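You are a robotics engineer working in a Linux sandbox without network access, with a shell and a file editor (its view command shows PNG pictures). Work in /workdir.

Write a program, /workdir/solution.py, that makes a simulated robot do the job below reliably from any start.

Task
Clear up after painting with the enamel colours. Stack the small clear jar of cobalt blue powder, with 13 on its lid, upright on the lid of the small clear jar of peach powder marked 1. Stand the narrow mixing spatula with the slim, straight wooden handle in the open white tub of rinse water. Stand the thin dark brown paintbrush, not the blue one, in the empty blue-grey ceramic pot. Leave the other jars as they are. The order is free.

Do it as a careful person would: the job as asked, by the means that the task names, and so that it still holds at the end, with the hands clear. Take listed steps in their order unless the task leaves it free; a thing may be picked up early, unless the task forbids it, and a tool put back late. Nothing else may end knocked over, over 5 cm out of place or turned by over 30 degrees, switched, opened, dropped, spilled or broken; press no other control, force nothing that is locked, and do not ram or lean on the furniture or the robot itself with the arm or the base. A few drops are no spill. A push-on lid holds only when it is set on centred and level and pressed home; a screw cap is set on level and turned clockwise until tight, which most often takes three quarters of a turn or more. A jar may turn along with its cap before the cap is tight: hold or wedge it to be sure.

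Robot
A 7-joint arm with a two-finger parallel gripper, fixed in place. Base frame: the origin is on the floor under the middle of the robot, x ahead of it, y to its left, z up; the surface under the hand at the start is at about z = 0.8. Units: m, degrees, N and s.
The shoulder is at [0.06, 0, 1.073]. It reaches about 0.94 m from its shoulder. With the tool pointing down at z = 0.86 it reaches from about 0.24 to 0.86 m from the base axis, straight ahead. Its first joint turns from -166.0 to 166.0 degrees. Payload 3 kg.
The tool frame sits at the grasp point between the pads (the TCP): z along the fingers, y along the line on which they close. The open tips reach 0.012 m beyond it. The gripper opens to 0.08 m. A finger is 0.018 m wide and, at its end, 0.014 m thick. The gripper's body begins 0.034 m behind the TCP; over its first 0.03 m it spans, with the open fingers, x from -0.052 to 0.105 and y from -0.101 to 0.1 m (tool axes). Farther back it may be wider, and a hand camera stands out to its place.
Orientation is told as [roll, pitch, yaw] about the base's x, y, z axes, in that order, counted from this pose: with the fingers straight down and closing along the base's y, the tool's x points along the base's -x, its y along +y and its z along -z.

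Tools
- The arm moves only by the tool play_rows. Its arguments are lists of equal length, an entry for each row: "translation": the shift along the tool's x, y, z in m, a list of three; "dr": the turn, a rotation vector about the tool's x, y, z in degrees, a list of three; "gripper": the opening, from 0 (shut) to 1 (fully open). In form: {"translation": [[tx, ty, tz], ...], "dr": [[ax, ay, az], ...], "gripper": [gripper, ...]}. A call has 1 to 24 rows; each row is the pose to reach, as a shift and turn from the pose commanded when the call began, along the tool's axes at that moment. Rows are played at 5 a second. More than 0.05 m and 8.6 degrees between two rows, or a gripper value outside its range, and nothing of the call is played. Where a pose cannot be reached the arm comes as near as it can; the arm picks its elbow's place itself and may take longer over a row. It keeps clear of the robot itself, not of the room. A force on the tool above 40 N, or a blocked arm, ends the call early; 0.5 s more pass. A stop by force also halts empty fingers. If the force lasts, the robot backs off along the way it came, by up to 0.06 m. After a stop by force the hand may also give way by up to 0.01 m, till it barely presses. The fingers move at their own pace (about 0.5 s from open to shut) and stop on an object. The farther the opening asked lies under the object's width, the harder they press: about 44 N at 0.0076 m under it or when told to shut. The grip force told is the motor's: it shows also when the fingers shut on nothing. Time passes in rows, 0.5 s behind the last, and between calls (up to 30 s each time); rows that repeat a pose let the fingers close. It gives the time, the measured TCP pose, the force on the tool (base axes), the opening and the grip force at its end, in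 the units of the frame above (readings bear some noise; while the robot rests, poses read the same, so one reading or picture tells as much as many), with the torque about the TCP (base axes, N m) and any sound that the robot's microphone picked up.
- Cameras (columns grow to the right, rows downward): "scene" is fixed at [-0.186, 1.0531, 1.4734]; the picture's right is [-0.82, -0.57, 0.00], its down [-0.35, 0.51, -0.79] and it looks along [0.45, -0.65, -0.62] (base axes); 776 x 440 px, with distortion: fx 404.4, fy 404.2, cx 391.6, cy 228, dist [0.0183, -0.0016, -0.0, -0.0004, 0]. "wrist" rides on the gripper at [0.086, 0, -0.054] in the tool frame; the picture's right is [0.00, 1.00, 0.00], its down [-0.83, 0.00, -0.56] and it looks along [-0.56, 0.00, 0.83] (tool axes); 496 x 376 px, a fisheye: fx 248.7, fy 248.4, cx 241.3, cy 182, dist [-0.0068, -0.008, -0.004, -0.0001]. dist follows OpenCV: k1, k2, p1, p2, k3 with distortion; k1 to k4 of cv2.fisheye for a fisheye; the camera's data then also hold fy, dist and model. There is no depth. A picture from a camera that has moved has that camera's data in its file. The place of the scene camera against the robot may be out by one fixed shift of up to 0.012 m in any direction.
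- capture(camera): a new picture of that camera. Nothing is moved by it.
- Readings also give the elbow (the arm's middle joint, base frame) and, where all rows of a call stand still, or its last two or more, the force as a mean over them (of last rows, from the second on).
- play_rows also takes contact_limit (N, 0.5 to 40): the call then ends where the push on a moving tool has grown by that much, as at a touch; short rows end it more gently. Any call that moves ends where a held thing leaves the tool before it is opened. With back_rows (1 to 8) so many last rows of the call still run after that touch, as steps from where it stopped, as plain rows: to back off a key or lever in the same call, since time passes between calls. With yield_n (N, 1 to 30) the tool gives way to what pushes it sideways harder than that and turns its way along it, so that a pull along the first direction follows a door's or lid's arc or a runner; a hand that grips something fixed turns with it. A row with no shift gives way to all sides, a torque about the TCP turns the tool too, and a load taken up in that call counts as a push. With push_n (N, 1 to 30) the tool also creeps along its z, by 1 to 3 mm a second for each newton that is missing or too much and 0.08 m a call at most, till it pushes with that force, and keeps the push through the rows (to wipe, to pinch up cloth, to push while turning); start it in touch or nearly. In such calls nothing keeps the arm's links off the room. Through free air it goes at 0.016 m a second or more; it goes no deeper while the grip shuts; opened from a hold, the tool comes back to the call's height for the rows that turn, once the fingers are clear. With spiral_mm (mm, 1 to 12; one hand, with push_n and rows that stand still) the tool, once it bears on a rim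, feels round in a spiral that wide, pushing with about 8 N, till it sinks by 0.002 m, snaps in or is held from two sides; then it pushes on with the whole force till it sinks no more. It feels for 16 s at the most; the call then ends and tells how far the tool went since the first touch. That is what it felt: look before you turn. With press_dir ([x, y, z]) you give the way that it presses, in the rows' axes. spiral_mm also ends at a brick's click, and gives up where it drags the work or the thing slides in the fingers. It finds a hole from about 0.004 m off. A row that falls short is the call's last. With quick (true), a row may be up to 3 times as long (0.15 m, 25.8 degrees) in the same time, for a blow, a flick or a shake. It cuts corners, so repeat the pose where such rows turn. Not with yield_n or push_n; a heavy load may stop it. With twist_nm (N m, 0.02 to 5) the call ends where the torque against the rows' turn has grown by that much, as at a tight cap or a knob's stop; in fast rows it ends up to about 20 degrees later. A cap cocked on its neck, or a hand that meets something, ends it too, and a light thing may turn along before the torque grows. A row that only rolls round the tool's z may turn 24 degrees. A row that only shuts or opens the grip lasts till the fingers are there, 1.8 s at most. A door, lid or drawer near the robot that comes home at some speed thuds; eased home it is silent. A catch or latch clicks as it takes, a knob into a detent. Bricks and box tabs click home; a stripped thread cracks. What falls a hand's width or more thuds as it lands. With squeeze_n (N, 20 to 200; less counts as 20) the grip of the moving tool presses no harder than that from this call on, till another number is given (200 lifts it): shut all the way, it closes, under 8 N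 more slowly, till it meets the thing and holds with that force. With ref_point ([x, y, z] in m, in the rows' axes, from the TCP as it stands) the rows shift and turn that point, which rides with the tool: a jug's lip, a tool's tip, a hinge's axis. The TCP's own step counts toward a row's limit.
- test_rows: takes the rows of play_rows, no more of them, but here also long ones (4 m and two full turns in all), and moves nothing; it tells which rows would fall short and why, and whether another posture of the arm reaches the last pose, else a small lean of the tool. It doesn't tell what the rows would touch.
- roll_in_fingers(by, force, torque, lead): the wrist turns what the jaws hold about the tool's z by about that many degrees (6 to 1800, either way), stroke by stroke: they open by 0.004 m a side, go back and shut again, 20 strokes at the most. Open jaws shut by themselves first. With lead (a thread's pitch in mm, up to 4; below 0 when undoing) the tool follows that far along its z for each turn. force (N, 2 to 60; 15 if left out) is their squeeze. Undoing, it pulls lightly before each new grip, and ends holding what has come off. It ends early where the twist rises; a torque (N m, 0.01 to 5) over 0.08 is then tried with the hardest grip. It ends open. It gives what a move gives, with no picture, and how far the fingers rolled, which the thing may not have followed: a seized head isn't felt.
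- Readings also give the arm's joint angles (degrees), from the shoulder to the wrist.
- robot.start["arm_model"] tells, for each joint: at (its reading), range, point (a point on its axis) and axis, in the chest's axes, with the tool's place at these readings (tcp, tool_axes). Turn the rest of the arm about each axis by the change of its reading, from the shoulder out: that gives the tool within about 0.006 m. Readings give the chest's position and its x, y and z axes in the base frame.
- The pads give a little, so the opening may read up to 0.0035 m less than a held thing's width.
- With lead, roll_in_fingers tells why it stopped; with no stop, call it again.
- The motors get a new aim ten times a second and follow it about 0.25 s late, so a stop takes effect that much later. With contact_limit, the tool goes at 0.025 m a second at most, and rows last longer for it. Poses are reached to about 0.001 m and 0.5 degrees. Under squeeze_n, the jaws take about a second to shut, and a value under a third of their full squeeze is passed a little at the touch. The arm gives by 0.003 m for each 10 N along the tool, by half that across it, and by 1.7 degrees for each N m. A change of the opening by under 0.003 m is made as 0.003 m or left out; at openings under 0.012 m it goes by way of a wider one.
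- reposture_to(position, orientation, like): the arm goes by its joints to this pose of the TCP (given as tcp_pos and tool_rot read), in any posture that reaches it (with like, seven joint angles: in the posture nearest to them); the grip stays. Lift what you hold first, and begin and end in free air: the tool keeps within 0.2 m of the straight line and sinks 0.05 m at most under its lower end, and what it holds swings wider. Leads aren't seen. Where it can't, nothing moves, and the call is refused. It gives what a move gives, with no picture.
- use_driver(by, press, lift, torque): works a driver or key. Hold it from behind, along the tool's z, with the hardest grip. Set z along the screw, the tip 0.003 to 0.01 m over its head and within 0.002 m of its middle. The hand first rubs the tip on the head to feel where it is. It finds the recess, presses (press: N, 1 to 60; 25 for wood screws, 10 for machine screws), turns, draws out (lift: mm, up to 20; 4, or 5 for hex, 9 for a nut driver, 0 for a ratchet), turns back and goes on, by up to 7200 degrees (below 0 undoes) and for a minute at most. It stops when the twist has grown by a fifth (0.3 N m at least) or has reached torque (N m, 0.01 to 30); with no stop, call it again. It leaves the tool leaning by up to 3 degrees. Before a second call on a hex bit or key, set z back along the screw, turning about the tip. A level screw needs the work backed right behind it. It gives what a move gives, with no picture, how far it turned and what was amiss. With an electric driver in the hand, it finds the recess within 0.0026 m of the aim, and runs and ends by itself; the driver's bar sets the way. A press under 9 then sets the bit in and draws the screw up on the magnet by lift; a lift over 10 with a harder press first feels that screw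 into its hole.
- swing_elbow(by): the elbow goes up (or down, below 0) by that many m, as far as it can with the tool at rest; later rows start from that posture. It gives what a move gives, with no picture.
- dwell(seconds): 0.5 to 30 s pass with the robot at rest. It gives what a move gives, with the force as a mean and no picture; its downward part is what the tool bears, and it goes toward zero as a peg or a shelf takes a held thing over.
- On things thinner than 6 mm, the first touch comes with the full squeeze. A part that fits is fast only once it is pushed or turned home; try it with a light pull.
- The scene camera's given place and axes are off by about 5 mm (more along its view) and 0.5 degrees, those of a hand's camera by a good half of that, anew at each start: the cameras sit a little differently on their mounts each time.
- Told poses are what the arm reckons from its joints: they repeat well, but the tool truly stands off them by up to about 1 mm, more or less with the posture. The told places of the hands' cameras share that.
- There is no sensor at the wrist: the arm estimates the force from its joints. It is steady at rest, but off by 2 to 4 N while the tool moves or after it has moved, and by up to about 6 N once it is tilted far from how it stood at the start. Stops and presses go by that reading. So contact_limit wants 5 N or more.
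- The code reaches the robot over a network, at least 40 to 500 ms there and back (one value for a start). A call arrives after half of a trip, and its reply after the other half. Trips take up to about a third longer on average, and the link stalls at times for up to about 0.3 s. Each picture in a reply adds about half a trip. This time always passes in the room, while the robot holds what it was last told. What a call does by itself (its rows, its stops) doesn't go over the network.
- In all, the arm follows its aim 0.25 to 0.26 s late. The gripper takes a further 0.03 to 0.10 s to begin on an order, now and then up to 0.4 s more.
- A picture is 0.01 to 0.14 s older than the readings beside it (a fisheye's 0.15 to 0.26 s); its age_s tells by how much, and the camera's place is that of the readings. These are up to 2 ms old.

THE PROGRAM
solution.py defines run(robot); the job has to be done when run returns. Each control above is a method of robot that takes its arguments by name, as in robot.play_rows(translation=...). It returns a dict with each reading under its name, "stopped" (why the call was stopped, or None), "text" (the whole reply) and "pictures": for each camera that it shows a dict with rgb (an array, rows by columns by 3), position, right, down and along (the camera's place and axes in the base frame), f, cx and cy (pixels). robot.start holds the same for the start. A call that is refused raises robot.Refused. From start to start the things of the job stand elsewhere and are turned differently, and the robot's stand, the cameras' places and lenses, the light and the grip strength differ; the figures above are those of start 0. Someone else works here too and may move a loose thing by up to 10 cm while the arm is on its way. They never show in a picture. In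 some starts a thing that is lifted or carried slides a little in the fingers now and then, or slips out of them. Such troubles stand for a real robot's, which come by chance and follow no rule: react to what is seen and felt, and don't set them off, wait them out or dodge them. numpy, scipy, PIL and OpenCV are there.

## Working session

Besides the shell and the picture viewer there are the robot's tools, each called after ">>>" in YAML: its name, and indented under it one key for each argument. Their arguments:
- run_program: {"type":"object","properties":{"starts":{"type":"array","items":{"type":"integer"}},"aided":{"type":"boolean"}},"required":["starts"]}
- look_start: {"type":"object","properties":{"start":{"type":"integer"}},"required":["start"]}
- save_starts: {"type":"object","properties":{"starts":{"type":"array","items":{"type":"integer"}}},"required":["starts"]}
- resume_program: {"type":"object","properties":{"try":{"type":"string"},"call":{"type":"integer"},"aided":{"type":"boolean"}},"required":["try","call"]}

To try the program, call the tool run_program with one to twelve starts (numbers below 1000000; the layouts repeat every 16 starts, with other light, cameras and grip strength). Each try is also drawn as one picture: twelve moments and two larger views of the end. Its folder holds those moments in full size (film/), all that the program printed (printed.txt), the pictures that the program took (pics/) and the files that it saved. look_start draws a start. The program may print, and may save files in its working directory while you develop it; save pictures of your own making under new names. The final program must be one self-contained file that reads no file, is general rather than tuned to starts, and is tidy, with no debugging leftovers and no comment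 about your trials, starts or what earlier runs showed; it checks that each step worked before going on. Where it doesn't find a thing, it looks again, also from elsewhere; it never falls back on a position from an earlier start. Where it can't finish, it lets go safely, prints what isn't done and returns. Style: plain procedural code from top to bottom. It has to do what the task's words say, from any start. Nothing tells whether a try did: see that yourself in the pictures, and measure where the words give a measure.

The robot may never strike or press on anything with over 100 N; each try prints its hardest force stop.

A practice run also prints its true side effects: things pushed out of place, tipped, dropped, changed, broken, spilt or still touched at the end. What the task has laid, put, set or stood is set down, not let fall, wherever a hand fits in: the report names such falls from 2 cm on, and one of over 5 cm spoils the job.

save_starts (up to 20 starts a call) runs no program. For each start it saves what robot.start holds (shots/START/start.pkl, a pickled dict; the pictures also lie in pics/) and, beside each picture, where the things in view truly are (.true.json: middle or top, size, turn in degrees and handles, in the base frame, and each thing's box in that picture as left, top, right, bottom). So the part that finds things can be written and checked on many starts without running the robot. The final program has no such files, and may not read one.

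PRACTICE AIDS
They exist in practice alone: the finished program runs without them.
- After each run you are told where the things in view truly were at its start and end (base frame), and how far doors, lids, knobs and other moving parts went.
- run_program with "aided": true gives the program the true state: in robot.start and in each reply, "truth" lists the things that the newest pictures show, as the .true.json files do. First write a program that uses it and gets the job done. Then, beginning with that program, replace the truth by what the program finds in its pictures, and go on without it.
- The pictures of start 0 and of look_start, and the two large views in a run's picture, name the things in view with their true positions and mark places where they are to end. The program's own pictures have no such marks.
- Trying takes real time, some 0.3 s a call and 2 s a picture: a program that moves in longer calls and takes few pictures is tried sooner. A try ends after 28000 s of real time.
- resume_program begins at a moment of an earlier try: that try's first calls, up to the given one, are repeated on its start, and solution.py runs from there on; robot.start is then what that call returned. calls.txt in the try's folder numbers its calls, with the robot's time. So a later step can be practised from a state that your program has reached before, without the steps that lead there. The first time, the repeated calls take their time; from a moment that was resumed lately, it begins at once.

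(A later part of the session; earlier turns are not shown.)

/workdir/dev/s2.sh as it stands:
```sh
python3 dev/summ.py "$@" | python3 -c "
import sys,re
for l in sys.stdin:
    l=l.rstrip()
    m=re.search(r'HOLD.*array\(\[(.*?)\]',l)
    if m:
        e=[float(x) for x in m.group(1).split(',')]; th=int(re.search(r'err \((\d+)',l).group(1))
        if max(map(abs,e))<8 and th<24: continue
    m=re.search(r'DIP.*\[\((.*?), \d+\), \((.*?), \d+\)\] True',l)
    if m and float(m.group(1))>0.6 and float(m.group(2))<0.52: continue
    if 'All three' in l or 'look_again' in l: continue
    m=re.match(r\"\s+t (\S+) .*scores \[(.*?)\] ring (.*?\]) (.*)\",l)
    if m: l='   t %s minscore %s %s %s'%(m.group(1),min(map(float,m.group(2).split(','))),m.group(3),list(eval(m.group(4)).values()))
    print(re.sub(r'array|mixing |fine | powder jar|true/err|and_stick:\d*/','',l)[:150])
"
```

```bash
cd /workdir && sh dev/s2.sh runs/015_*
```

```text
== runs/015_start70
   t 353.2 minscore 0.89 ['0.58', '0.49'] [2.2, 2.2, 2.1, 0.6, 1.4, 1.3]
== runs/015_start71
   slide spatula [-0.7  0.5  3.9] @147.8 ert_stick:728/sight_holder:708
   t 404.2 minscore 0.9 ['0.55', '0.51'] [1.0, 1.0, 2.9, 0.5, 0.8, 1.5]
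== runs/015_start72
   >> take_stick ['spatula'] None @127.0 sttake_stick:686
   t 448.0 minscore 0.89 ['0.58', '0.56'] [2.2, 2.1, 4.7, 1.0, 1.3, 1.2]
== runs/015_start73
   MOVED spatula [0.368, 0.147, 0.804] -92.0 -> [0.377, 0.095, 0.804] -93.0 0 @115.3 sttake_stick:679
   >> take_stick ['spatula'] None @115.3 sttake_stick:679
   >> take_stick ['spatula'] None @160.3 sttake_stick:686
   >> take_stick ['spatula'] None @204.9 sttake_stick:686
   >> take_stick ['spatula'] None @249.6 sttake_stick:686
   MOVED powder spoon [0.401, 0.151, 0.803] -86.0 -> [0.398, 0.151, 0.803] -86.0 0 @297.4 ck:770/take_stick:692/shut:516
   FIND rinse water tub None err None  @308.0 ert_stick:728/sight_holder:708
   t 564.3 minscore 0.87 ['0.53', '0.60'] [3.2, 3.4, 4.2, 2.1, 2.7, 2.5]
== runs/015_start74
   DIP brush [(0.34, 4), (0.0, 0)] False @334.2 insert_stick:743
   >> insert_stick ['brush'] False @336.9 insert_stick:751
   DIP brush [(0.56, 8), (0.0, 0)] False @347.8 insert_stick:743
   !! stopped in row 5: the held thing left the tool; the commanded pose is now the measured one ['stopped in row 5: the held thing left the tool; the
   MOVED brush [0.073, 0.67, 0.94] 168.0 -> [-0.03, 0.695, 0.807] 159.0 127 @349.7 insert_stick:751
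   >> insert_stick ['brush'] False @349.7 insert_stick:751
   MOVED brush [-0.03, 0.695, 0.807] 159.0 -> [-0.03, 0.694, 0.803] 159.0 117 @351.7 stand_stick:784
   HOLD brush [13.      0.1314]  (36, ([ 14.,   0., -36.])) q 0.88 @406.6 insert_stick:735
   t 458.4 minscore 0.89 ['0.58', '0.22', '0.54'] [1.1, 1.4, 2.5, 0.6, 0.6, 1.5]
== runs/015_start75
   MOVED spatula [0.343, 0.392, 0.804] -39.0 -> [0.278, 0.448, 0.804] -39.0 0 @107.1 sttake_stick:679
   FIND spatula None err None 0.63 @107.1 sttake_stick:679
   >> take_stick ['spatula'] None @107.1 sttake_stick:679
   HOLD brush [13.      0.1299]  (16, ([-1.,  0., -8.])) q 0.87 @334.9 insert_stick:735
   t 389.1 minscore 0.63 ['0.60', '0.60'] [1.4, 2.2, 3.9, 0.7, 1.7, 1.6]
== runs/015_start76
   MOVED spatula [0.387, 0.367, 0.804] -30.0 -> [0.396, 0.419, 0.804] -32.0 0 @105.7 sttake_stick:679
   FIND spatula None err None 0.2 @105.7 sttake_stick:679
   >> take_stick ['spatula'] None @105.7 sttake_stick:679
   slide spatula [-1.7 -0.7  3.5] @164.0 ert_stick:728/sight_holder:708
   slide spatula [-2.4 -0.5  2.1] @166.8 insert_stick:735
   t 397.4 minscore 0.2 ['0.46', '0.55'] [2.0, 3.0, 4.0, 1.0, 1.8, 1.6]
== runs/015_start77
   slide spatula [ 1.1 -1.1  3.8] @130.8 ert_stick:728/sight_holder:708
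   FIND rinse water tub None err None  @130.8 ert_stick:728/sight_holder:708
   slide spatula [0.2 0.2 3.4] @135.7 insert_stick:735
   t 366.8 minscore 0.77 ['0.68', '0.57'] [3.0, 2.8, 4.4, 2.3, 3.8, 4.2]
== runs/015_start78
   >> take_stick ['spatula'] None @113.7 sttake_stick:686
   slide spatula [-1.4 -1.6  4.2] @160.0 sttake_stick:698
   !! stopped in row 4: the held thing left the tool; the commanded pose is now the measured one ['stopped in row 4: the held thing left the tool; the
   MOVED brush [0.105, 0.722, 0.826] -18.0 -> [0.111, 0.721, 0.803] -17.0 9 @336.2 sttake_stick:699
   >> take_stick ['brush'] None @336.2 sttake_stick:699
   t 443.3 minscore 0.83 ['0.50', '0.53'] [2.8, 3.5, 4.3, 1.6, 2.5, 2.7]
== runs/015_start79
   MOVED spatula [0.318, 0.198, 0.804] -92.0 -> [0.324, 0.145, 0.804] -92.0 0 @102.1 sttake_stick:679
   >> take_stick ['spatula'] None @102.1 sttake_stick:679
   slide spatula [-1.1 -0.5  4.5] @156.0 ert_stick:728/sight_holder:708
   t 389.7 minscore 0.86 ['0.78', '0.54'] [1.8, 2.2, 2.5, 0.9, 1.4, 1.4]
== runs/015_start80
   HOLD brush [13.      0.1299]  (16, ([-2.,  0., -8.])) q 0.87 @304.9 insert_stick:735
   DIP brush [(0.6, 53), (0.0, 0)] True @310.4 insert_stick:743
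   t 359.4 minscore 0.88 ['0.64', '0.60'] [0, 1.4, 2.8, 0.5, 0.7, 1.8]
== runs/015_start81
   MOVED spatula [0.415, 0.367, 0.804] -11.0 -> [0.501, 0.317, 0.804] -12.0 0 @109.0 sttake_stick:679
   >> take_stick ['spatula'] None @109.0 sttake_stick:679
   t 402.7 minscore 0.71 ['0.65', '0.54'] [1.1, 2.2, 3.4, 0.8, 0.9, 1.5]
```

```bash
cd /workdir; wc -l dev/main.py; sed -n 1,330p dev/main.py
```

```text
940 dev/main.py
"""Clears up after painting: the spatula into the rinse tub, jar 13 onto jar 1, the fine brush into its pot.

Everything is found with the wrist camera. Its fisheye pictures are resampled onto level planes at the heights of the
things, where these show in their true size. A pose of the hand is [x, y, z, yaw, tilt]. The place of a holder is the
middle of its rim, that of a jar the middle of its lid, that of a stick (spatula or brush) its middle followed by the
end that is to go down. Lengths are in metres and angles in degrees.
"""
import itertools
from collections import Counter
from types import SimpleNamespace

import cv2
import numpy as np
from scipy import ndimage, optimize, signal
from scipy.spatial.transform import Rotation

# The robot and the table.
UP = np.array([0.0, 0.0, 1.0])
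TOOL_DOWN = np.diag([-1.0, 1.0, -1.0])
SHOULDER = np.array([0.06, 0.0, 1.073])
TABLE = 0.8
CRUISE = 0.94
HIGH = 1.05
OPEN = 0.08
FINGER = 0.014
PINCH = np.array([-0.008, 0.0, 0.009])
FAN = np.radians(np.arange(-44, 8, 0.25))
CAMERA_AT = np.array([0.086, 0.0, -0.0543])
CAMERA_AXES = np.array([[0, 1, 0], [-0.8268, 0, -0.5625], [-0.5625, 0, 0.8268]]).T
HAND_BOXES = [((-0.010, 0.010), (-0.045, 0.045), (-0.034, -0.010)),
              ((-0.020, 0.020), (-0.101, 0.101), (-0.050, -0.034)),
              ((-0.026, 0.026), (-0.103, 0.103), (-0.080, -0.050)),
              ((-0.031, 0.031), (-0.103, 0.103), (-0.125, -0.080)),
              ((-0.052, -0.028), (-0.018, 0.018), (-0.080, -0.042)),
              ((0.074, 0.110), (-0.014, 0.014), (-0.083, -0.047))]
HAND = np.vstack([list(itertools.product(*[np.linspace(low, high, int((high - low) / 0.015) + 2) for low, high in box]))
                  for box in HAND_BOXES])

# The things. Colours are logarithms: RED is red less green, WARM is red less blue, a tint is (RED, WARM).
LIGHT, RED, WARM, WOOD = range(4)
WOOD_TINT = (0.28, 0.6)
TUB = SimpleNamespace(name='rinse water tub', sort='holder', radius=0.034, lip=0.033, top=0.888, floor=0.802,
                      tint=(0.0, 0.0))
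POT = SimpleNamespace(name='brush pot', sort='holder', radius=0.030, lip=0.027, top=0.885, floor=0.805,
                      tint=(-0.115, -0.17))

JAR_RADIUS = 0.019
JAR_LIP = 0.016
JAR_HEIGHT = 0.02
POWDER = 0.012
COBALT = SimpleNamespace(name='cobalt blue powder jar', sort='jar', number='13', rivals=('11', '12'),
                         tint=(-0.12, -0.52), label=(-0.0011, 0.0009))
PEACH = SimpleNamespace(name='peach powder jar', sort='jar', number='1', rivals=('2', '3', '7'),
                        tint=(0.23, 0.49), label=(0.0027, 0.0022))
DIGITS = {'1': [(-1.4, 1.0), (0.5, 1.9), (0.5, -1.9)],
          '2': [(-1.3, 1.3), (-0.5, 2.0), (0.8, 2.0), (1.3, 1.0), (-1.3, -2.0), (1.4, -2.0)],
          '3': [(-1.3, 1.5), (0, 2.1), (1.3, 1.3), (0, 0.1), (1.5, -1.0), (0, -2.1), (-1.4, -1.4)],
          '7': [(-1.4, 2.0), (1.4, 2.0), (-0.4, -2.0)]}

# A stick is measured from its joint, where the handle meets the metal, towards the end that goes down. Each of its
# parts is (feature, contrast, place along the stick, places (along, across) that it stands out against). Its mark
# weighs the features into one that shows the handle. Its grips and its outline (places, widths) are measured back
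# from the lower end. A held stick passes through PINCH; how it is held is its slant from the tool's x towards its z,
# and its reach from there to the lower end. FAN is the range of angles under which the hand's camera then sees it.
SPATULA = SimpleNamespace(
    name='mixing spatula', sort='stick', holder=TUB, length=0.135, width=0.010, height=0.806, tip=0.072,
    handle=(-0.063, 0.0), mark=(0, 0, 1, 0), grips=(0.108, 0.116, 0.101, 0.124),
    outline=((0.0705, 0.0715), (0.006, 0.0097)), bevel=7,
    parts=[(WOOD, 0.45, along, [(along, 0.009), (along, -0.009)]) for along in (-0.052, -0.038, -0.024, -0.010)]
    + [(WARM, 0.4, along, [(along, 0.009), (along, -0.009)]) for along in (-0.052, -0.010)]
    + [(WARM, 0.4, -0.010, [(0.012, 0)]), (WARM, 0.4, -0.052, [(-0.075, 0)])])
BRUSH = SimpleNamespace(
    name='fine brush', sort='stick', holder=POT, length=0.182, width=0.006, height=0.803, tip=0.142,
    handle=(0.0, 0.1), mark=(-0.25, 1.5, 0, 0), grips=(0.126, 0.136, 0.116, 0.146, 0.106),
    outline=((0, 0.02, 0.1), (0.0022, 0.004, 0.0059)), bevel=1,
    parts=[(LIGHT, -0.25, along, [(along, 0.006), (along, -0.006)]) for along in (0.04, 0.07, 0.1)]
    + [(RED, 0.07, along, [(along, 0.007), (along, -0.007)]) for along in (0.012, 0.045, 0.08)]
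    + [(LIGHT, 0.45, -0.012, [(0.03, 0)]), (RED, 0.08, 0.012, [(-0.012, 0)]),
       (WARM, 0.1, -0.034, [(-0.034, 0.006), (-0.034, -0.006), (-0.012, 0)])])

VIEW_DISTANCE = {'holder': 0.2, 'jar': 0.14, 'stick': 0.24}
AGREEMENT = {'holder': 0.006, 'jar': 0.003, 'stick': 0.015}


# ---------------------------------------------------------------- geometry

def heading(angle):
    return np.array([np.cos(np.radians(angle)), np.sin(np.radians(angle)), 0.0])


def bearing(vector):
    return np.degrees(np.arctan2(vector[1], vector[0]))


def azimuth(point):
    return bearing(point[:3] - SHOULDER)


def apart(one, other):
    """The level distance between two points, places or poses."""
    return np.linalg.norm(one[:2] - other[:2])


def at_height(point, z):
    return np.r_[point[:2], z, point[3:]]


def axes_of(yaw, tilt):
    return Rotation.from_euler('ZY', [yaw, tilt], degrees=True).as_matrix() @ TOOL_DOWN


def make_pose(point, yaw, tilt):
    """A pose with its yaw wrapped into the range of the wrist."""
    ahead = azimuth(point)
    return np.r_[point, ahead + (yaw - ahead + 135) % 360 - 135, tilt]


def reachable(pose):
    along = axes_of(*pose[3:])[:, 2]
    flange = pose[:3] - 0.207 * along - SHOULDER
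    return np.hypot(flange @ along, np.linalg.norm(np.cross(flange, along)) - 0.088) < 0.70


def within_reach(pose):
    while not reachable(pose):
        pose = pose - np.r_[0.01 * heading(azimuth(pose)), 0, 0]
    return pose


def clearance(job, pose):
    """The room between the hand and the things that stand tall."""
    points = pose[:3] + HAND @ axes_of(*pose[3:]).T
    room = 0.05
    for top, radius in job.tall.values():
        beside = np.linalg.norm(points[:, :2] - top[:2], axis=1) - radius
        room = min(room, np.maximum(beside, points[:, 2] - top[2]).min())
    return room


def clearance_on_way(job, pose):
    return min(clearance(job, step) for step in np.linspace(job.pose, pose, 20))


# ---------------------------------------------------------------- pictures

def pixels_of(picture, rays):
    spread = np.hypot(rays[..., 0], rays[..., 1]) + 1e-9
    angle = np.arctan2(spread, rays[..., 2])
    scale = angle * np.polyval([*picture['dist'][::-1], 1], angle ** 2) / spread
    pixels = rays[..., :2] * scale[..., None] * [picture['f'], picture['fy']] + [picture['cx'], picture['cy']]
    return pixels.astype(np.float32)


def camera_mount(shots):
    """Finds how the camera really sits on the hand, from the outlines of the finger pads in its pictures."""
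    grey = np.log(np.median([shot['rgb'].mean(2) for shot in shots], 0) + 8).astype(np.float32)
    grey = cv2.GaussianBlur(grey, (0, 0), 0.8)
    outline, outward = [], []
    for side, share in itertools.product((-1, 1), np.linspace(0.2, 0.8, 8)):
        corner = np.array([0.0075, side * (shots[0]['gap'] / 2 + 0.0103), 0.0109])
        outline += [corner - [0, side * share * 0.0065, 0], corner - [0, 0, share * 0.018]]
        outward += [(0, 0, 0.0006), (0, side * 0.0006, 0)]
    probes = np.array([np.add(outline, outward), np.subtract(outline, outward)])

    def mount(change):
        return CAMERA_AT + change[:3] / 1000, CAMERA_AXES @ Rotation.from_rotvec(UP * change[3] / 100).as_matrix()

    def misfit(change, cap):
        at, axes = mount(change)
        outside, inside = cv2.remap(grey, pixels_of(shots[0], (probes - at) @ axes), None, cv2.INTER_LINEAR)
        return -np.minimum(outside - inside, cap).mean()

    shifts = itertools.product(np.arange(-7, 7.1, 0.7), repeat=3)
    coarse = min((np.r_[shift, 0] for shift in shifts), key=lambda change: misfit(change, 0.5))
    simplex = coarse + np.vstack([np.zeros(4), 0.4 * np.eye(4)])
    return mount(optimize.minimize(misfit, coarse, (np.inf,), 'Nelder-Mead', options={'initial_simplex': simplex}).x)


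def colour_cast(shots):
    """The tint of the light, taken from the brighter half of what is seen, most of which is grey table."""
    colours = np.log(np.vstack([shot['rgb'][20:230:4, 60:440:4].reshape(-1, 3) for shot in shots]) + 8.0)
    light = colours.mean(1)
    return np.median((colours - light[:, None])[light > np.median(light)], 0)


def view_of(job, shot):
    at, axes = job.mount
    return dict(shot, at=shot['tool_at'] + shot['tool_axes'] @ at, axes=shot['tool_axes'] @ axes,
                log=(np.log(shot['rgb'] + 8.0) - job.cast).astype(np.float32))


def patch(centre, yaw, half_length, half_width, step):
    """A level grid of points; its columns run along the yaw."""
    along = np.arange(-round(half_length / step), round(half_length / step) + 1) * step
    across = np.arange(-round(half_width / step), round(half_width / step) + 1) * step
    return centre[:3] + along[None, :, None] * heading(yaw) + across[:, None, None] * heading(yaw + 90)


def colours_at(view, points):
    """The colours of a grid of points; NaN where they are out of the picture or behind the hand."""
    rays = (points - view['at']) @ view['axes']
    colours = cv2.remap(view['log'], pixels_of(view, rays), None, cv2.INTER_LINEAR, borderValue=(np.nan,) * 3)
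    side, down, ahead = np.moveaxis(rays, -1, 0)
    behind_hand = (down > 0.6 * ahead) | ((down > 0.25 * ahead) & (np.abs(side) > 4 * view['gap'] * ahead))
    colours[behind_hand | (np.hypot(side, down) > 1.5 * ahead)] = np.nan
    return colours


def likeness(colours, tint):
    red, green, blue = cv2.split(colours)
    return np.exp(-((red - green - tint[0]) / 0.06) ** 2 - ((red - blue - tint[1]) / 0.13) ** 2)


def features(colours):
    red, green, blue = cv2.split(colours)
    return cv2.merge([(red + green + blue) / 3, red - green, red - blue, likeness(colours, WOOD_TINT) ** 0.4])


def summits(scores, centre, step, count):
    """The highest points of a square map, as (score, point), each well away from the others."""
    scores = scores.copy()
    found = []
    for _ in range(count):
        _, score, _, spot = cv2.minMaxLoc(scores)
        found.append((score, centre[:3] + step * np.r_[np.subtract(spot, (len(scores) - 1) / 2), 0]))
        cv2.circle(scores, spot, round(0.03 / step), -1, cv2.FILLED)
    return found


def blend(maps):
    """The mean of several (scores, share seen) maps of one area."""
    scores, seen = np.sum(maps, 0)
    return scores / (seen + 0.5)


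# ---------------------------------------------------------------- finding holders and jars

def ring_map(view, centre, radius, half, step):
    """For each point round the centre: how well edges follow a ring about it, and how much of that ring is seen."""
    reach = int(radius / step) + 4
    colours = colours_at(view, patch(centre, 0, half + reach * step, half + reach * step, step))
    across, along = np.gradient(cv2.GaussianBlur(colours, (5, 5), 0.8), axis=(0, 1))
    edges = ((along + 1j * across) ** 2).sum(-1)
    seen = np.isfinite(edges)
    edges = np.where(seen, edges, 0)
    edges /= cv2.blur(np.abs(edges), (3, 3)) + 0.002
    spokes = step * (np.arange(-reach, reach + 1) + 1j * np.arange(-reach, reach + 1)[:, None])
    ring = np.exp(-((np.abs(spokes) - radius) / (0.001 + step / 2)) ** 2)
    ring /= ring.sum()
    return (signal.fftconvolve(edges, ring * np.exp(-2j * np.angle(spokes)), 'valid').real,
            signal.fftconvolve(seen, ring, 'valid'))


def spot_holder(kind, views):
    centre = at_height(SHOULDER, kind.top)
    scores = blend([ring_map(view, centre, kind.lip, 0.95, 0.002) for view in views])
    return [point for score, point in summits(scores, centre, 0.002, 3) if score > 0.4]


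def find_holder(kind, view, guess):
    centre = at_height(guess, kind.top)
    for score, top in summits(ring_map(view, centre, kind.lip, 0.13, 0.001)[0], centre, 0.001, 2):
        if score > 0.6:
            wall = [[top + radius * heading(side) for side in range(0, 360, 10)] for radius in kind.lip + np.r_[-0.002, 0]]
            tint = np.nanmedian(features(colours_at(view, np.array(wall)))[..., RED:WOOD], (0, 1))
            if np.linalg.norm(tint - kind.tint) < 0.12:
                return top
    return None


def powder_map(kind, view, centre, half):
    """For each point round the centre: how much of the jar's colour lies about it, and whether it is seen."""
    powder = likeness(colours_at(view, patch(centre, 0, half, half, 0.002)), kind.tint)
    return ndimage.gaussian_filter(np.nan_to_num(powder), 4), np.isfinite(powder)


def spot_jar(kind, views):
    centre = at_height(SHOULDER, TABLE + JAR_HEIGHT)
    rings = blend([ring_map(view, centre, JAR_LIP, 0.95, 0.002) for view in views])
    powder = blend([powder_map(kind, view, at_height(centre, TABLE + POWDER), 0.95) for view in views])
    scores = np.tanh(powder / 0.25) * ndimage.maximum_filter(rings, 7) ** 2
    return [point for score, point in summits(scores, centre, 0.002, 4) if score > 0.01]


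def label_picture(number):
    """A white label with a number and some of the lid round it, at 0.4 mm to the pixel."""
    canvas = np.full((160, 220), 0.35, np.float32)
    canvas[21:139, 19:201] = 1
    for i, digit in enumerate(number):
        stroke = 10 * (np.array(DIGITS[digit]) + [5.9 * (i - (len(number) - 1) / 2), 0]) + [110, 80]
        cv2.polylines(canvas, [stroke.round().astype(np.int32)], False, 0, 14)
    return cv2.resize(cv2.GaussianBlur(canvas, (0, 0), 4), None, fx=0.25, fy=0.25, interpolation=cv2.INTER_AREA)


def read_lid(kind, view, guesses):
    """Fits the jar's label near the guesses. Gives the middle of the lid if the label bears the right number."""
    label = label_picture(kind.number)
    fits = []
    for guess, yaw, glare in itertools.product(guesses, range(0, 360, 4), (240, np.inf)):
        chart = np.nan_to_num(np.exp(colours_at(view, patch(guess, yaw, 0.024, 0.021, 0.0004))).min(-1), nan=100)
        chart = np.minimum(chart, np.percentile(np.where(chart < glare, chart, 0), 94))
        match = (cv2.matchTemplate(chart, label, cv2.TM_CCOEFF_NORMED)
                 + cv2.matchTemplate(chart[10:-10, 10:-10], label[10:-10, 10:-10], cv2.TM_CCOEFF_NORMED)) / 2
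        _, score, _, (column, row) = cv2.minMaxLoc(match)
        offset = 0.0004 * ([column, row] - (np.array(match.shape[::-1]) - 1) / 2) - kind.label
        lid = guess + offset @ [heading(yaw), heading(yaw + 90)]
        fits.append((score, lid, chart[row + 8:row + 32, column + 8:column + 47]))
    score, lid, digits = max(fits, key=lambda fit: fit[0])
    own, *others = [cv2.matchTemplate(digits, label_picture(number)[10:-10, 10:-10], cv2.TM_CCOEFF_NORMED).max()
                    for number in (kind.number, *kind.rivals)]
    return lid if score > 0.6 and own > max(0.85, *others) else None


def find_jar(kind, view, guess):
    """Finds the jar, be it on the table or on another jar."""
    centre = at_height(guess, TABLE + POWDER)
    for amount, spot in summits(powder_map(kind, view, centre, 0.13)[0], centre, 0.002, 2):
        if amount > 0.12:
            sight = (view['at'] - spot) / (view['at'] - spot)[2]
            lid = read_lid(kind, view, [at_height(spot + foot * sight, TABLE + foot + JAR_HEIGHT) for foot in (0, JAR_HEIGHT)])
            if lid is not None:
                return lid
    return None


def neighbours(views, lid):
    """Where the jars next to this one stand, as offsets from it."""
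    scores = np.mean([ring_map(view, lid, JAR_RADIUS - 0.001, 0.06, 0.001)[0] for view in views], 0)
    return [point - lid for score, point in summits(scores, lid, 0.001, 7) if score > 0.3 and apart(point, lid) > 0.03]
```

```bash
cd /workdir; sed -n 330,660p dev/main.py
```

```text
# ---------------------------------------------------------------- finding sticks

def search_stick(kind, view, centre, half):
    """Tries the stick's parts at every place and yaw round the centre. Gives the best score, joint and yaw."""
    step, rim = 0.0015, 70
    centre = at_height(centre[:3], kind.height)
    chart = features(colours_at(view, patch(centre, 0, half + rim * step, half + rim * step, step)))
    size = len(chart)

    def shifted(layer, along, across):
        row, column = rim + round(across / step), rim + round(along / step)
        return layer[row:row + size - 2 * rim, column:column + size - 2 * rim]

    fits = []
    for yaw in range(0, 360, 2):
        turned = cv2.warpAffine(chart, cv2.getRotationMatrix2D(((size - 1) / 2,) * 2, yaw, 1), (size, size))
        layers = cv2.split(cv2.filter2D(turned, -1, np.outer([1, 2, 1], np.ones(11)) / 44))
        shares = np.tanh([np.minimum.reduce([(shifted(layers[feature], along, 0) - shifted(layers[feature], *other)) / contrast
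                                             for other in others])
                          for feature, contrast, along, others in kind.parts])
        scores = np.nan_to_num(np.fmin.reduce(shares) + np.nansum(shares, 0) / len(shares)) / 2 - 0.15 * np.isnan(shares).sum(0)
        (score, offset), = summits(scores, np.zeros(3), step, 1)
        fits.append((score, centre + offset[:2] @ [heading(yaw), heading(yaw + 90)], yaw))
    return max(fits, key=lambda fit: fit[0])


def peak(profile):
    """How far the top of a profile lies from its middle, in samples and fractions of one."""
    top = int(np.argmax(profile[1:-1])) + 1
    before, at, after = profile[top - 1:top + 2]
    return top + np.clip((after - before) / (2 * (2 * at - before - after) + 1e-9), -0.5, 0.5) - (len(profile) - 1) / 2


def strip_of(view, joint, yaw, start, end, half_width):
    middle = joint + (start + end) / 2 * heading(yaw)
    strip = np.ma.masked_invalid(features(colours_at(view, patch(middle, yaw, (end - start) / 2, half_width, 0.0005))))
    return strip.filled(np.ma.filled(np.ma.median(strip, (0, 1)), 0))


def align_stick(kind, view, joint, yaw):
    """Refines a stick's line on its handle, and its joint along that line."""
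    half = round(kind.width / 0.001)
    bar = np.r_[-np.ones(half), np.ones(2 * half + 1), -np.ones(half)]
    start, end = kind.handle[0] + 0.004, kind.handle[1] - 0.004
    for _ in range(2):
        pieces = np.array_split(strip_of(view, joint, yaw, start, end, kind.width + 0.007) @ kind.mark, 5, axis=1)
        offsets = [0.0005 * peak(np.correlate(piece.mean(1), bar)) for piece in pieces]
        slope, offset = np.polyfit(start + (end - start) * np.linspace(0.1, 0.9, 5), offsets, 1)
        joint, yaw = joint + offset * heading(yaw + 90), yaw + np.degrees(slope)
    line = np.sign(start + end) * strip_of(view, joint, yaw, -0.02, 0.02, 0.001).mean(0) @ kind.mark
    return joint + 0.0005 * peak(np.correlate(line, np.r_[-np.ones(10), 0, np.ones(10)])) * heading(yaw), yaw


def blade_evidence(view, joint, yaw):
    """How clearly the edges of a blade run on from this end of the spatula's handle."""
    light = strip_of(view, joint, yaw, 0.006, 0.068, 0.012)[..., LIGHT]
    edges = cv2.blur(np.abs(np.gradient(light, axis=0)), (21, 1)) + 0.003
    return np.median(np.log(edges[14:35].max(0) / np.r_[edges[:10], edges[-10:]].max(0)))


def stick_place(kind, joint, yaw):
    return np.r_[joint + (kind.tip - kind.length / 2) * heading(yaw), joint + kind.tip * heading(yaw)]


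def spot_stick(kind, views):
    fits = []
    for view in views:
        sight = view['axes'][:, 2]
        fits.append(search_stick(kind, view, view['at'] + sight * (TABLE - view['at'][2]) / sight[2] / 2, 0.26))
    return [stick_place(kind, joint, yaw) for score, joint, yaw in sorted(fits, key=lambda fit: -fit[0])
            if score > 0.45]


def find_stick(kind, view, guess):
    score, joint, yaw = search_stick(kind, view, guess, 0.16)
    if score < 0.65:
        return None
    joint, yaw = align_stick(kind, view, joint, yaw)
    if kind is SPATULA:
        other_end = align_stick(kind, view, joint + kind.handle[0] * heading(yaw), yaw + 180)
        joint, yaw = max((joint, yaw), other_end, key=lambda end: blade_evidence(view, *end))
    return stick_place(kind, joint, yaw)


def free_widths(view, point, yaw, half):
    """The bare table to the right and left of a stick that takes up half to each side of a point."""
    colours = cv2.GaussianBlur(colours_at(view, patch(point, yaw, 0.012, 0.06, 0.001)), (3, 3), 0.6)
    rough = np.nan_to_num(np.hypot(*np.gradient(colours, axis=(0, 1)))).max((1, 2)) > 0.08
    first = int(half / 0.001) + 5
    return np.array([0.001 * (first + np.argmax(np.r_[side[first:], True]) + 1) - half for side in (rough[60::-1], rough[60:])])


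def standing_evidence(kind, view, top):
    """For many ways of leaning in the holder: how clearly the stick's handle shows where it passes the rim."""
    ways = np.array([[top + (kind.holder.lip - kind.width / 2) * heading(side), UP + lean * heading(side + swerve)]
                     for side in range(0, 360, 4) for lean in np.arange(0.15, 0.8, 0.15) for swerve in range(-60, 61, 15)])
    line = ways[:, :1] + np.linspace(-0.008, 0.02, 8)[:, None] * ways[:, 1:]
    flank = np.cross(line - view['at'], ways[:, 1:])
    flank *= 1.2 * kind.width / np.linalg.norm(flank, axis=-1, keepdims=True)
    middle, left, right = [features(colours_at(view, line + side * flank)) @ kind.mark for side in (0, 1, -1)]
    return np.nan_to_num(np.percentile(middle - np.maximum(left, right), 25, axis=1))


def fit_held_stick(kind, view, holds):
    """Fits the outline of the stick in the fingers. Gives the best of the holds, and how well it shows along FAN."""
    eye = (view['at'] - view['tool_at']) @ view['tool_axes']
    rays = np.c_[np.sin(FAN), np.full_like(FAN, -eye[1] / 0.09), np.cos(FAN)][:, None]
    rays = rays + np.outer(np.arange(-100, 101), [0, 0.001, 0])
    colours = np.exp(colours_at(dict(view, gap=OPEN), view['at'] + rays @ view['tool_axes'].T))
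    slopes = cv2.blur(ndimage.gaussian_filter1d(colours, 2, axis=1, order=1), (1, 9))
    edges = np.nan_to_num(np.linalg.norm(slopes, axis=-1))
    edges /= ndimage.maximum_filter1d(edges, 25, axis=1) + 0.4
    edges = 0.85 * ndimage.maximum_filter1d(edges, kind.bevel, axis=1) + 0.15 * edges

    slant, reach = np.radians(holds[:, :1]), holds[:, 1:]
    x, _, z = PINCH - eye
    distance = (z * np.cos(slant) - x * np.sin(slant)) / np.cos(slant + FAN)
    from_end = reach - (z * np.sin(FAN) - x * np.cos(FAN)) / np.cos(slant + FAN)
    half = np.clip(np.interp(from_end, *kind.outline) / distance / 0.002, 3, 65).round().astype(int)
    expected = (from_end > 0) & (edges.max(1) > 0)
    doubt = ((reach[:, 0] - reach.mean()) / 0.004) ** 2
    fits = []
    for near, swerve in itertools.product(range(86, 115), range(-20, 21, 4)):
        line = np.linspace(near, near + swerve, len(FAN)).round().astype(int)[:, None]
        pairs = np.mean([np.take_along_axis(edges, line + side * np.arange(66), 1) for side in (-1, 1)], 0)
        shown = pairs[np.arange(len(FAN)), half]
        scores = ((shown - 0.5) * expected).sum(1) - doubt
        best = scores.argmax()
        fits.append((scores[best], holds[best], np.ma.array(shown[best], mask=~expected[best])))
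    return max(fits, key=lambda fit: fit[0])[1:]


def dips_into(kind, view, top, hold):
    """Tells whether the holder is in its place, with the held stick seen in its mouth but not before its wall."""
    ahead = heading(bearing(view['tool_axes'][:, 1]) - 90)
    rims = (top + np.outer([1, -1], kind.holder.lip * ahead) - view['at']) @ view['tool_axes']
    far, near = np.arctan2(rims[:, 0], rims[:, 2])
    shown = fit_held_stick(kind, view, hold[None])[1]
    mouth, wall = [part.filled(0).sum() / (part.count() + 3)
                   for part in (shown[(FAN > far + 0.025) & (FAN < near - 0.025)], shown[FAN > near + 0.025])]
    return mouth > 0.47 and wall < 0.62 and ring_map(view, top, kind.holder.lip, 0.008, 0.001)[0].max() > 0.3


SPOT = {'holder': spot_holder, 'jar': spot_jar, 'stick': spot_stick}
FIND = {'holder': find_holder, 'jar': find_jar, 'stick': find_stick}


# ---------------------------------------------------------------- moving

def take_reading(job, reply, commanded=None):
    """Notes what the robot reads, and the pose that the next rows count from."""
    job.point = np.array(reply['tcp_pos'])
    job.axes = Rotation.from_euler('xyz', reply['tool_rot'], degrees=True).as_matrix() @ TOOL_DOWN
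    job.gap = reply['finger_gap']
    if commanded is None:
        yaw = job.pose[3] + (bearing(job.axes[:, 1]) - 90 - job.pose[3] + 180) % 360 - 180
        job.pose = np.r_[job.point, yaw, np.degrees(np.arctan2(job.axes[2, 0], -job.axes[2, 2]))]
        job.pose_axes = job.axes
    else:
        job.pose, job.pose_axes = commanded, axes_of(*commanded[3:])


def move(job, goal, opening=None, pace=0.03, **limits):
    """Goes straight to a point or pose, by pace in each row. Tells whether it got there."""
    job.opening = job.opening if opening is None else opening
    goal = np.r_[goal, job.pose[len(goal):]]
    way = goal - job.pose
    count = int(max(np.linalg.norm(way[:3]) / pace, np.linalg.norm(way[3:]) / 7)) + 1
    poses = list(np.linspace(job.pose, goal, count + 1)[1:])
    for first in range(0, count, 23):
        rows = poses[first:first + 23]
        rows.append(rows[-1])
        turns = Rotation.from_matrix([job.pose_axes.T @ axes_of(*row[3:]) for row in rows])
        reply = job.robot.play_rows(translation=((rows - job.pose)[:, :3] @ job.pose_axes).tolist(),
                                    dr=turns.as_rotvec(degrees=True).tolist(),
                                    gripper=[float(job.opening / OPEN)] * len(rows), **limits)
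        if reply['stopped'] or 'out of reach' in reply['text']:
            take_reading(job, reply)
            return False
        take_reading(job, reply, rows[-1])
    return True


def shut(job, force):
    move(job, job.pose, 0, squeeze_n=force)
    move(job, job.pose)
    move(job, job.pose)


def rise(job, z):
    if job.pose[2] < min(z, CRUISE) - 0.005:
        move(job, at_height(job.pose, min(z, CRUISE)), pace=0.02)
    if job.pose[2] < z - 0.005:
        move(job, within_reach(at_height(job.pose, z)))


def travel(job, pose):
    """Goes to a pose in free air: straight if it is near and the way is clear, else over the top of everything."""
    near = apart(pose, job.pose) < 0.15 and abs(pose[3] - job.pose[3]) < 100
    if near and job.pose[2] > 0.9 and clearance_on_way(job, pose) > 0.02:
        return move(job, pose)
    rise(job, HIGH)
    above = within_reach(at_height(pose, max(pose[2], HIGH)))
    ahead = azimuth(above)
    orientation = Rotation.from_matrix(axes_of(*pose[3:]) @ TOOL_DOWN).as_euler('xyz', degrees=True)
    posture = np.array([ahead, 25, 0, 85, 0, 70, np.clip(ahead - pose[3], -200, 110)])
    try:
        reply = job.robot.reposture_to(position=above[:3].tolist(), orientation=orientation.tolist(), like=posture.tolist())
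    except job.robot.Refused:
        return False
    take_reading(job, reply, None if reply['stopped'] else above)
    return not reply['stopped'] and move(job, pose)


# ---------------------------------------------------------------- looking

def snapshot(job):
    picture = job.robot.capture(camera='wrist')['pictures']['wrist']
    return dict(picture, tool_at=job.point, tool_axes=job.axes, gap=job.gap)


def look(job):
    return view_of(job, snapshot(job))


def look_at(job, target, distance, turn):
    """Takes a view of a point from as nearly above as the arm reaches, turned by so much from straight ahead."""
    yaw = azimuth(target) + turn
    sight = CAMERA_AXES @ [0.35 if job.opening == 0 else 0, 0, 1]
    for tilt in range(20, -41, -5):
        pose = make_pose(target[:3] - axes_of(yaw, tilt) @ (CAMERA_AT + distance * sight), yaw, tilt)
        pose[2] = max(pose[2], 0.91)
        if reachable(pose):
            break
    while clearance(job, within_reach(pose)) < 0.035:
        pose[2] += 0.01
    travel(job, within_reach(pose))
    return look(job)


def survey(job, spread, stands):
    """Takes pictures along an arc over the table, by turns from each stand (radius, height, tilt)."""
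    shots = []
    for ahead, (radius, z, tilt) in zip(job.aim + np.arange(-spread, spread + 1, 10), itertools.cycle(stands)):
        if travel(job, make_pose(at_height(SHOULDER + radius * heading(ahead), z), ahead, tilt)):
            shots.append(snapshot(job))
    return shots


def note(job, kind, place):
    job.places[kind.name] = place
    if kind.sort == 'holder':
        job.tall[kind.name] = (place, kind.radius)


def close_in(job, kind, guess):
    """Looks round a guess from several sides, until two views agree on where the thing is."""
    sightings = []
    for count, turn in enumerate((-30, 30, 0, -60, 60)):
        if count == 2 and not sightings:
            break
        view = look_at(job, guess, VIEW_DISTANCE[kind.sort], turn)
        place = FIND[kind.sort](kind, view, guess)
        if place is None:
            continue
        for earlier, earlier_view in sightings:
            if np.linalg.norm(place - earlier) < AGREEMENT[kind.sort]:
                job.close_views = [earlier_view, view]
                return (place + earlier) / 2
        sightings.append((place, view))
        guess = place
    return None


def guesses_for(job, kind):
    """Where to look for a thing: where it last was, where the survey shows it, then where new surveys do."""
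    if kind.name in job.places:
        yield job.places[kind.name]
    for search in ((), (65, [(0.66, 1.05, 0), (0.42, 1.06, 20), (0.56, 1.05, 10)]), (105, [(0.45, 1.15, 20), (0.62, 1.12, 0)])):
        if search:
            job.views = [view_of(job, shot) for shot in survey(job, *search)] or job.views
        tried = []
        for guess in SPOT[kind.sort](kind, job.views):
            if len(tried) < 4 and 0.25 < apart(guess, SHOULDER) < 0.95 and all(apart(guess, other) > 0.03 for other in tried):
                tried.append(guess)
                yield guess


def locate(job, kind):
    for guess in guesses_for(job, kind):
        place = close_in(job, kind, guess)
        if place is not None:
            note(job, kind, place)
            return place
    print(f'The {kind.name} was not found.')
    return None


def look_again(job, kind):
    """Looks for a thing from where the hand is. Tells whether it is still where it was.

    A thing that is located anew time after time, yet never shows from here, is in the end taken to be there.
    """
    before = job.places[kind.name]
    place = FIND[kind.sort](kind, look(job), before)
    if place is None:
        job.unseen[kind.name] += 1
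        return job.unseen[kind.name] > 4
    still = np.linalg.norm(place - before) < 1.5 * AGREEMENT[kind.sort]
    if kind.sort == 'stick' or not still:
        note(job, kind, place)
    return still


# ---------------------------------------------------------------- standing a stick in its holder

def plan_stick_grip(job, kind, view):
    """Chooses a grip with room for the hand and the fingers. Gives its pose and the opening to go down with."""
    middle, tip = job.places[kind.name].reshape(2, 3)
    yaw = bearing(tip - middle)
    grips = np.roll(kind.grips, -job.blocked[kind.name])
    plans = []
    for (rank, grip), skew, tilt in itertools.product(enumerate(grips), range(-40, 41, 8), (15, 25)):
        point = tip - grip * heading(yaw)
        hand_yaw = yaw + 180 + skew
        half = kind.width / 2 + 0.011 * np.tan(np.radians(abs(skew)))
        free = free_widths(view, point, hand_yaw, half)
        right, left = np.where(free < FINGER - 0.002, 0.003, np.clip((free - FINGER - 0.001) / 2.5, 0.0012, 0.005))
        pose = make_pose(at_height(point + (left - right) / 2 * heading(hand_yaw + 90), TABLE + 0.015), hand_yaw, tilt)
```

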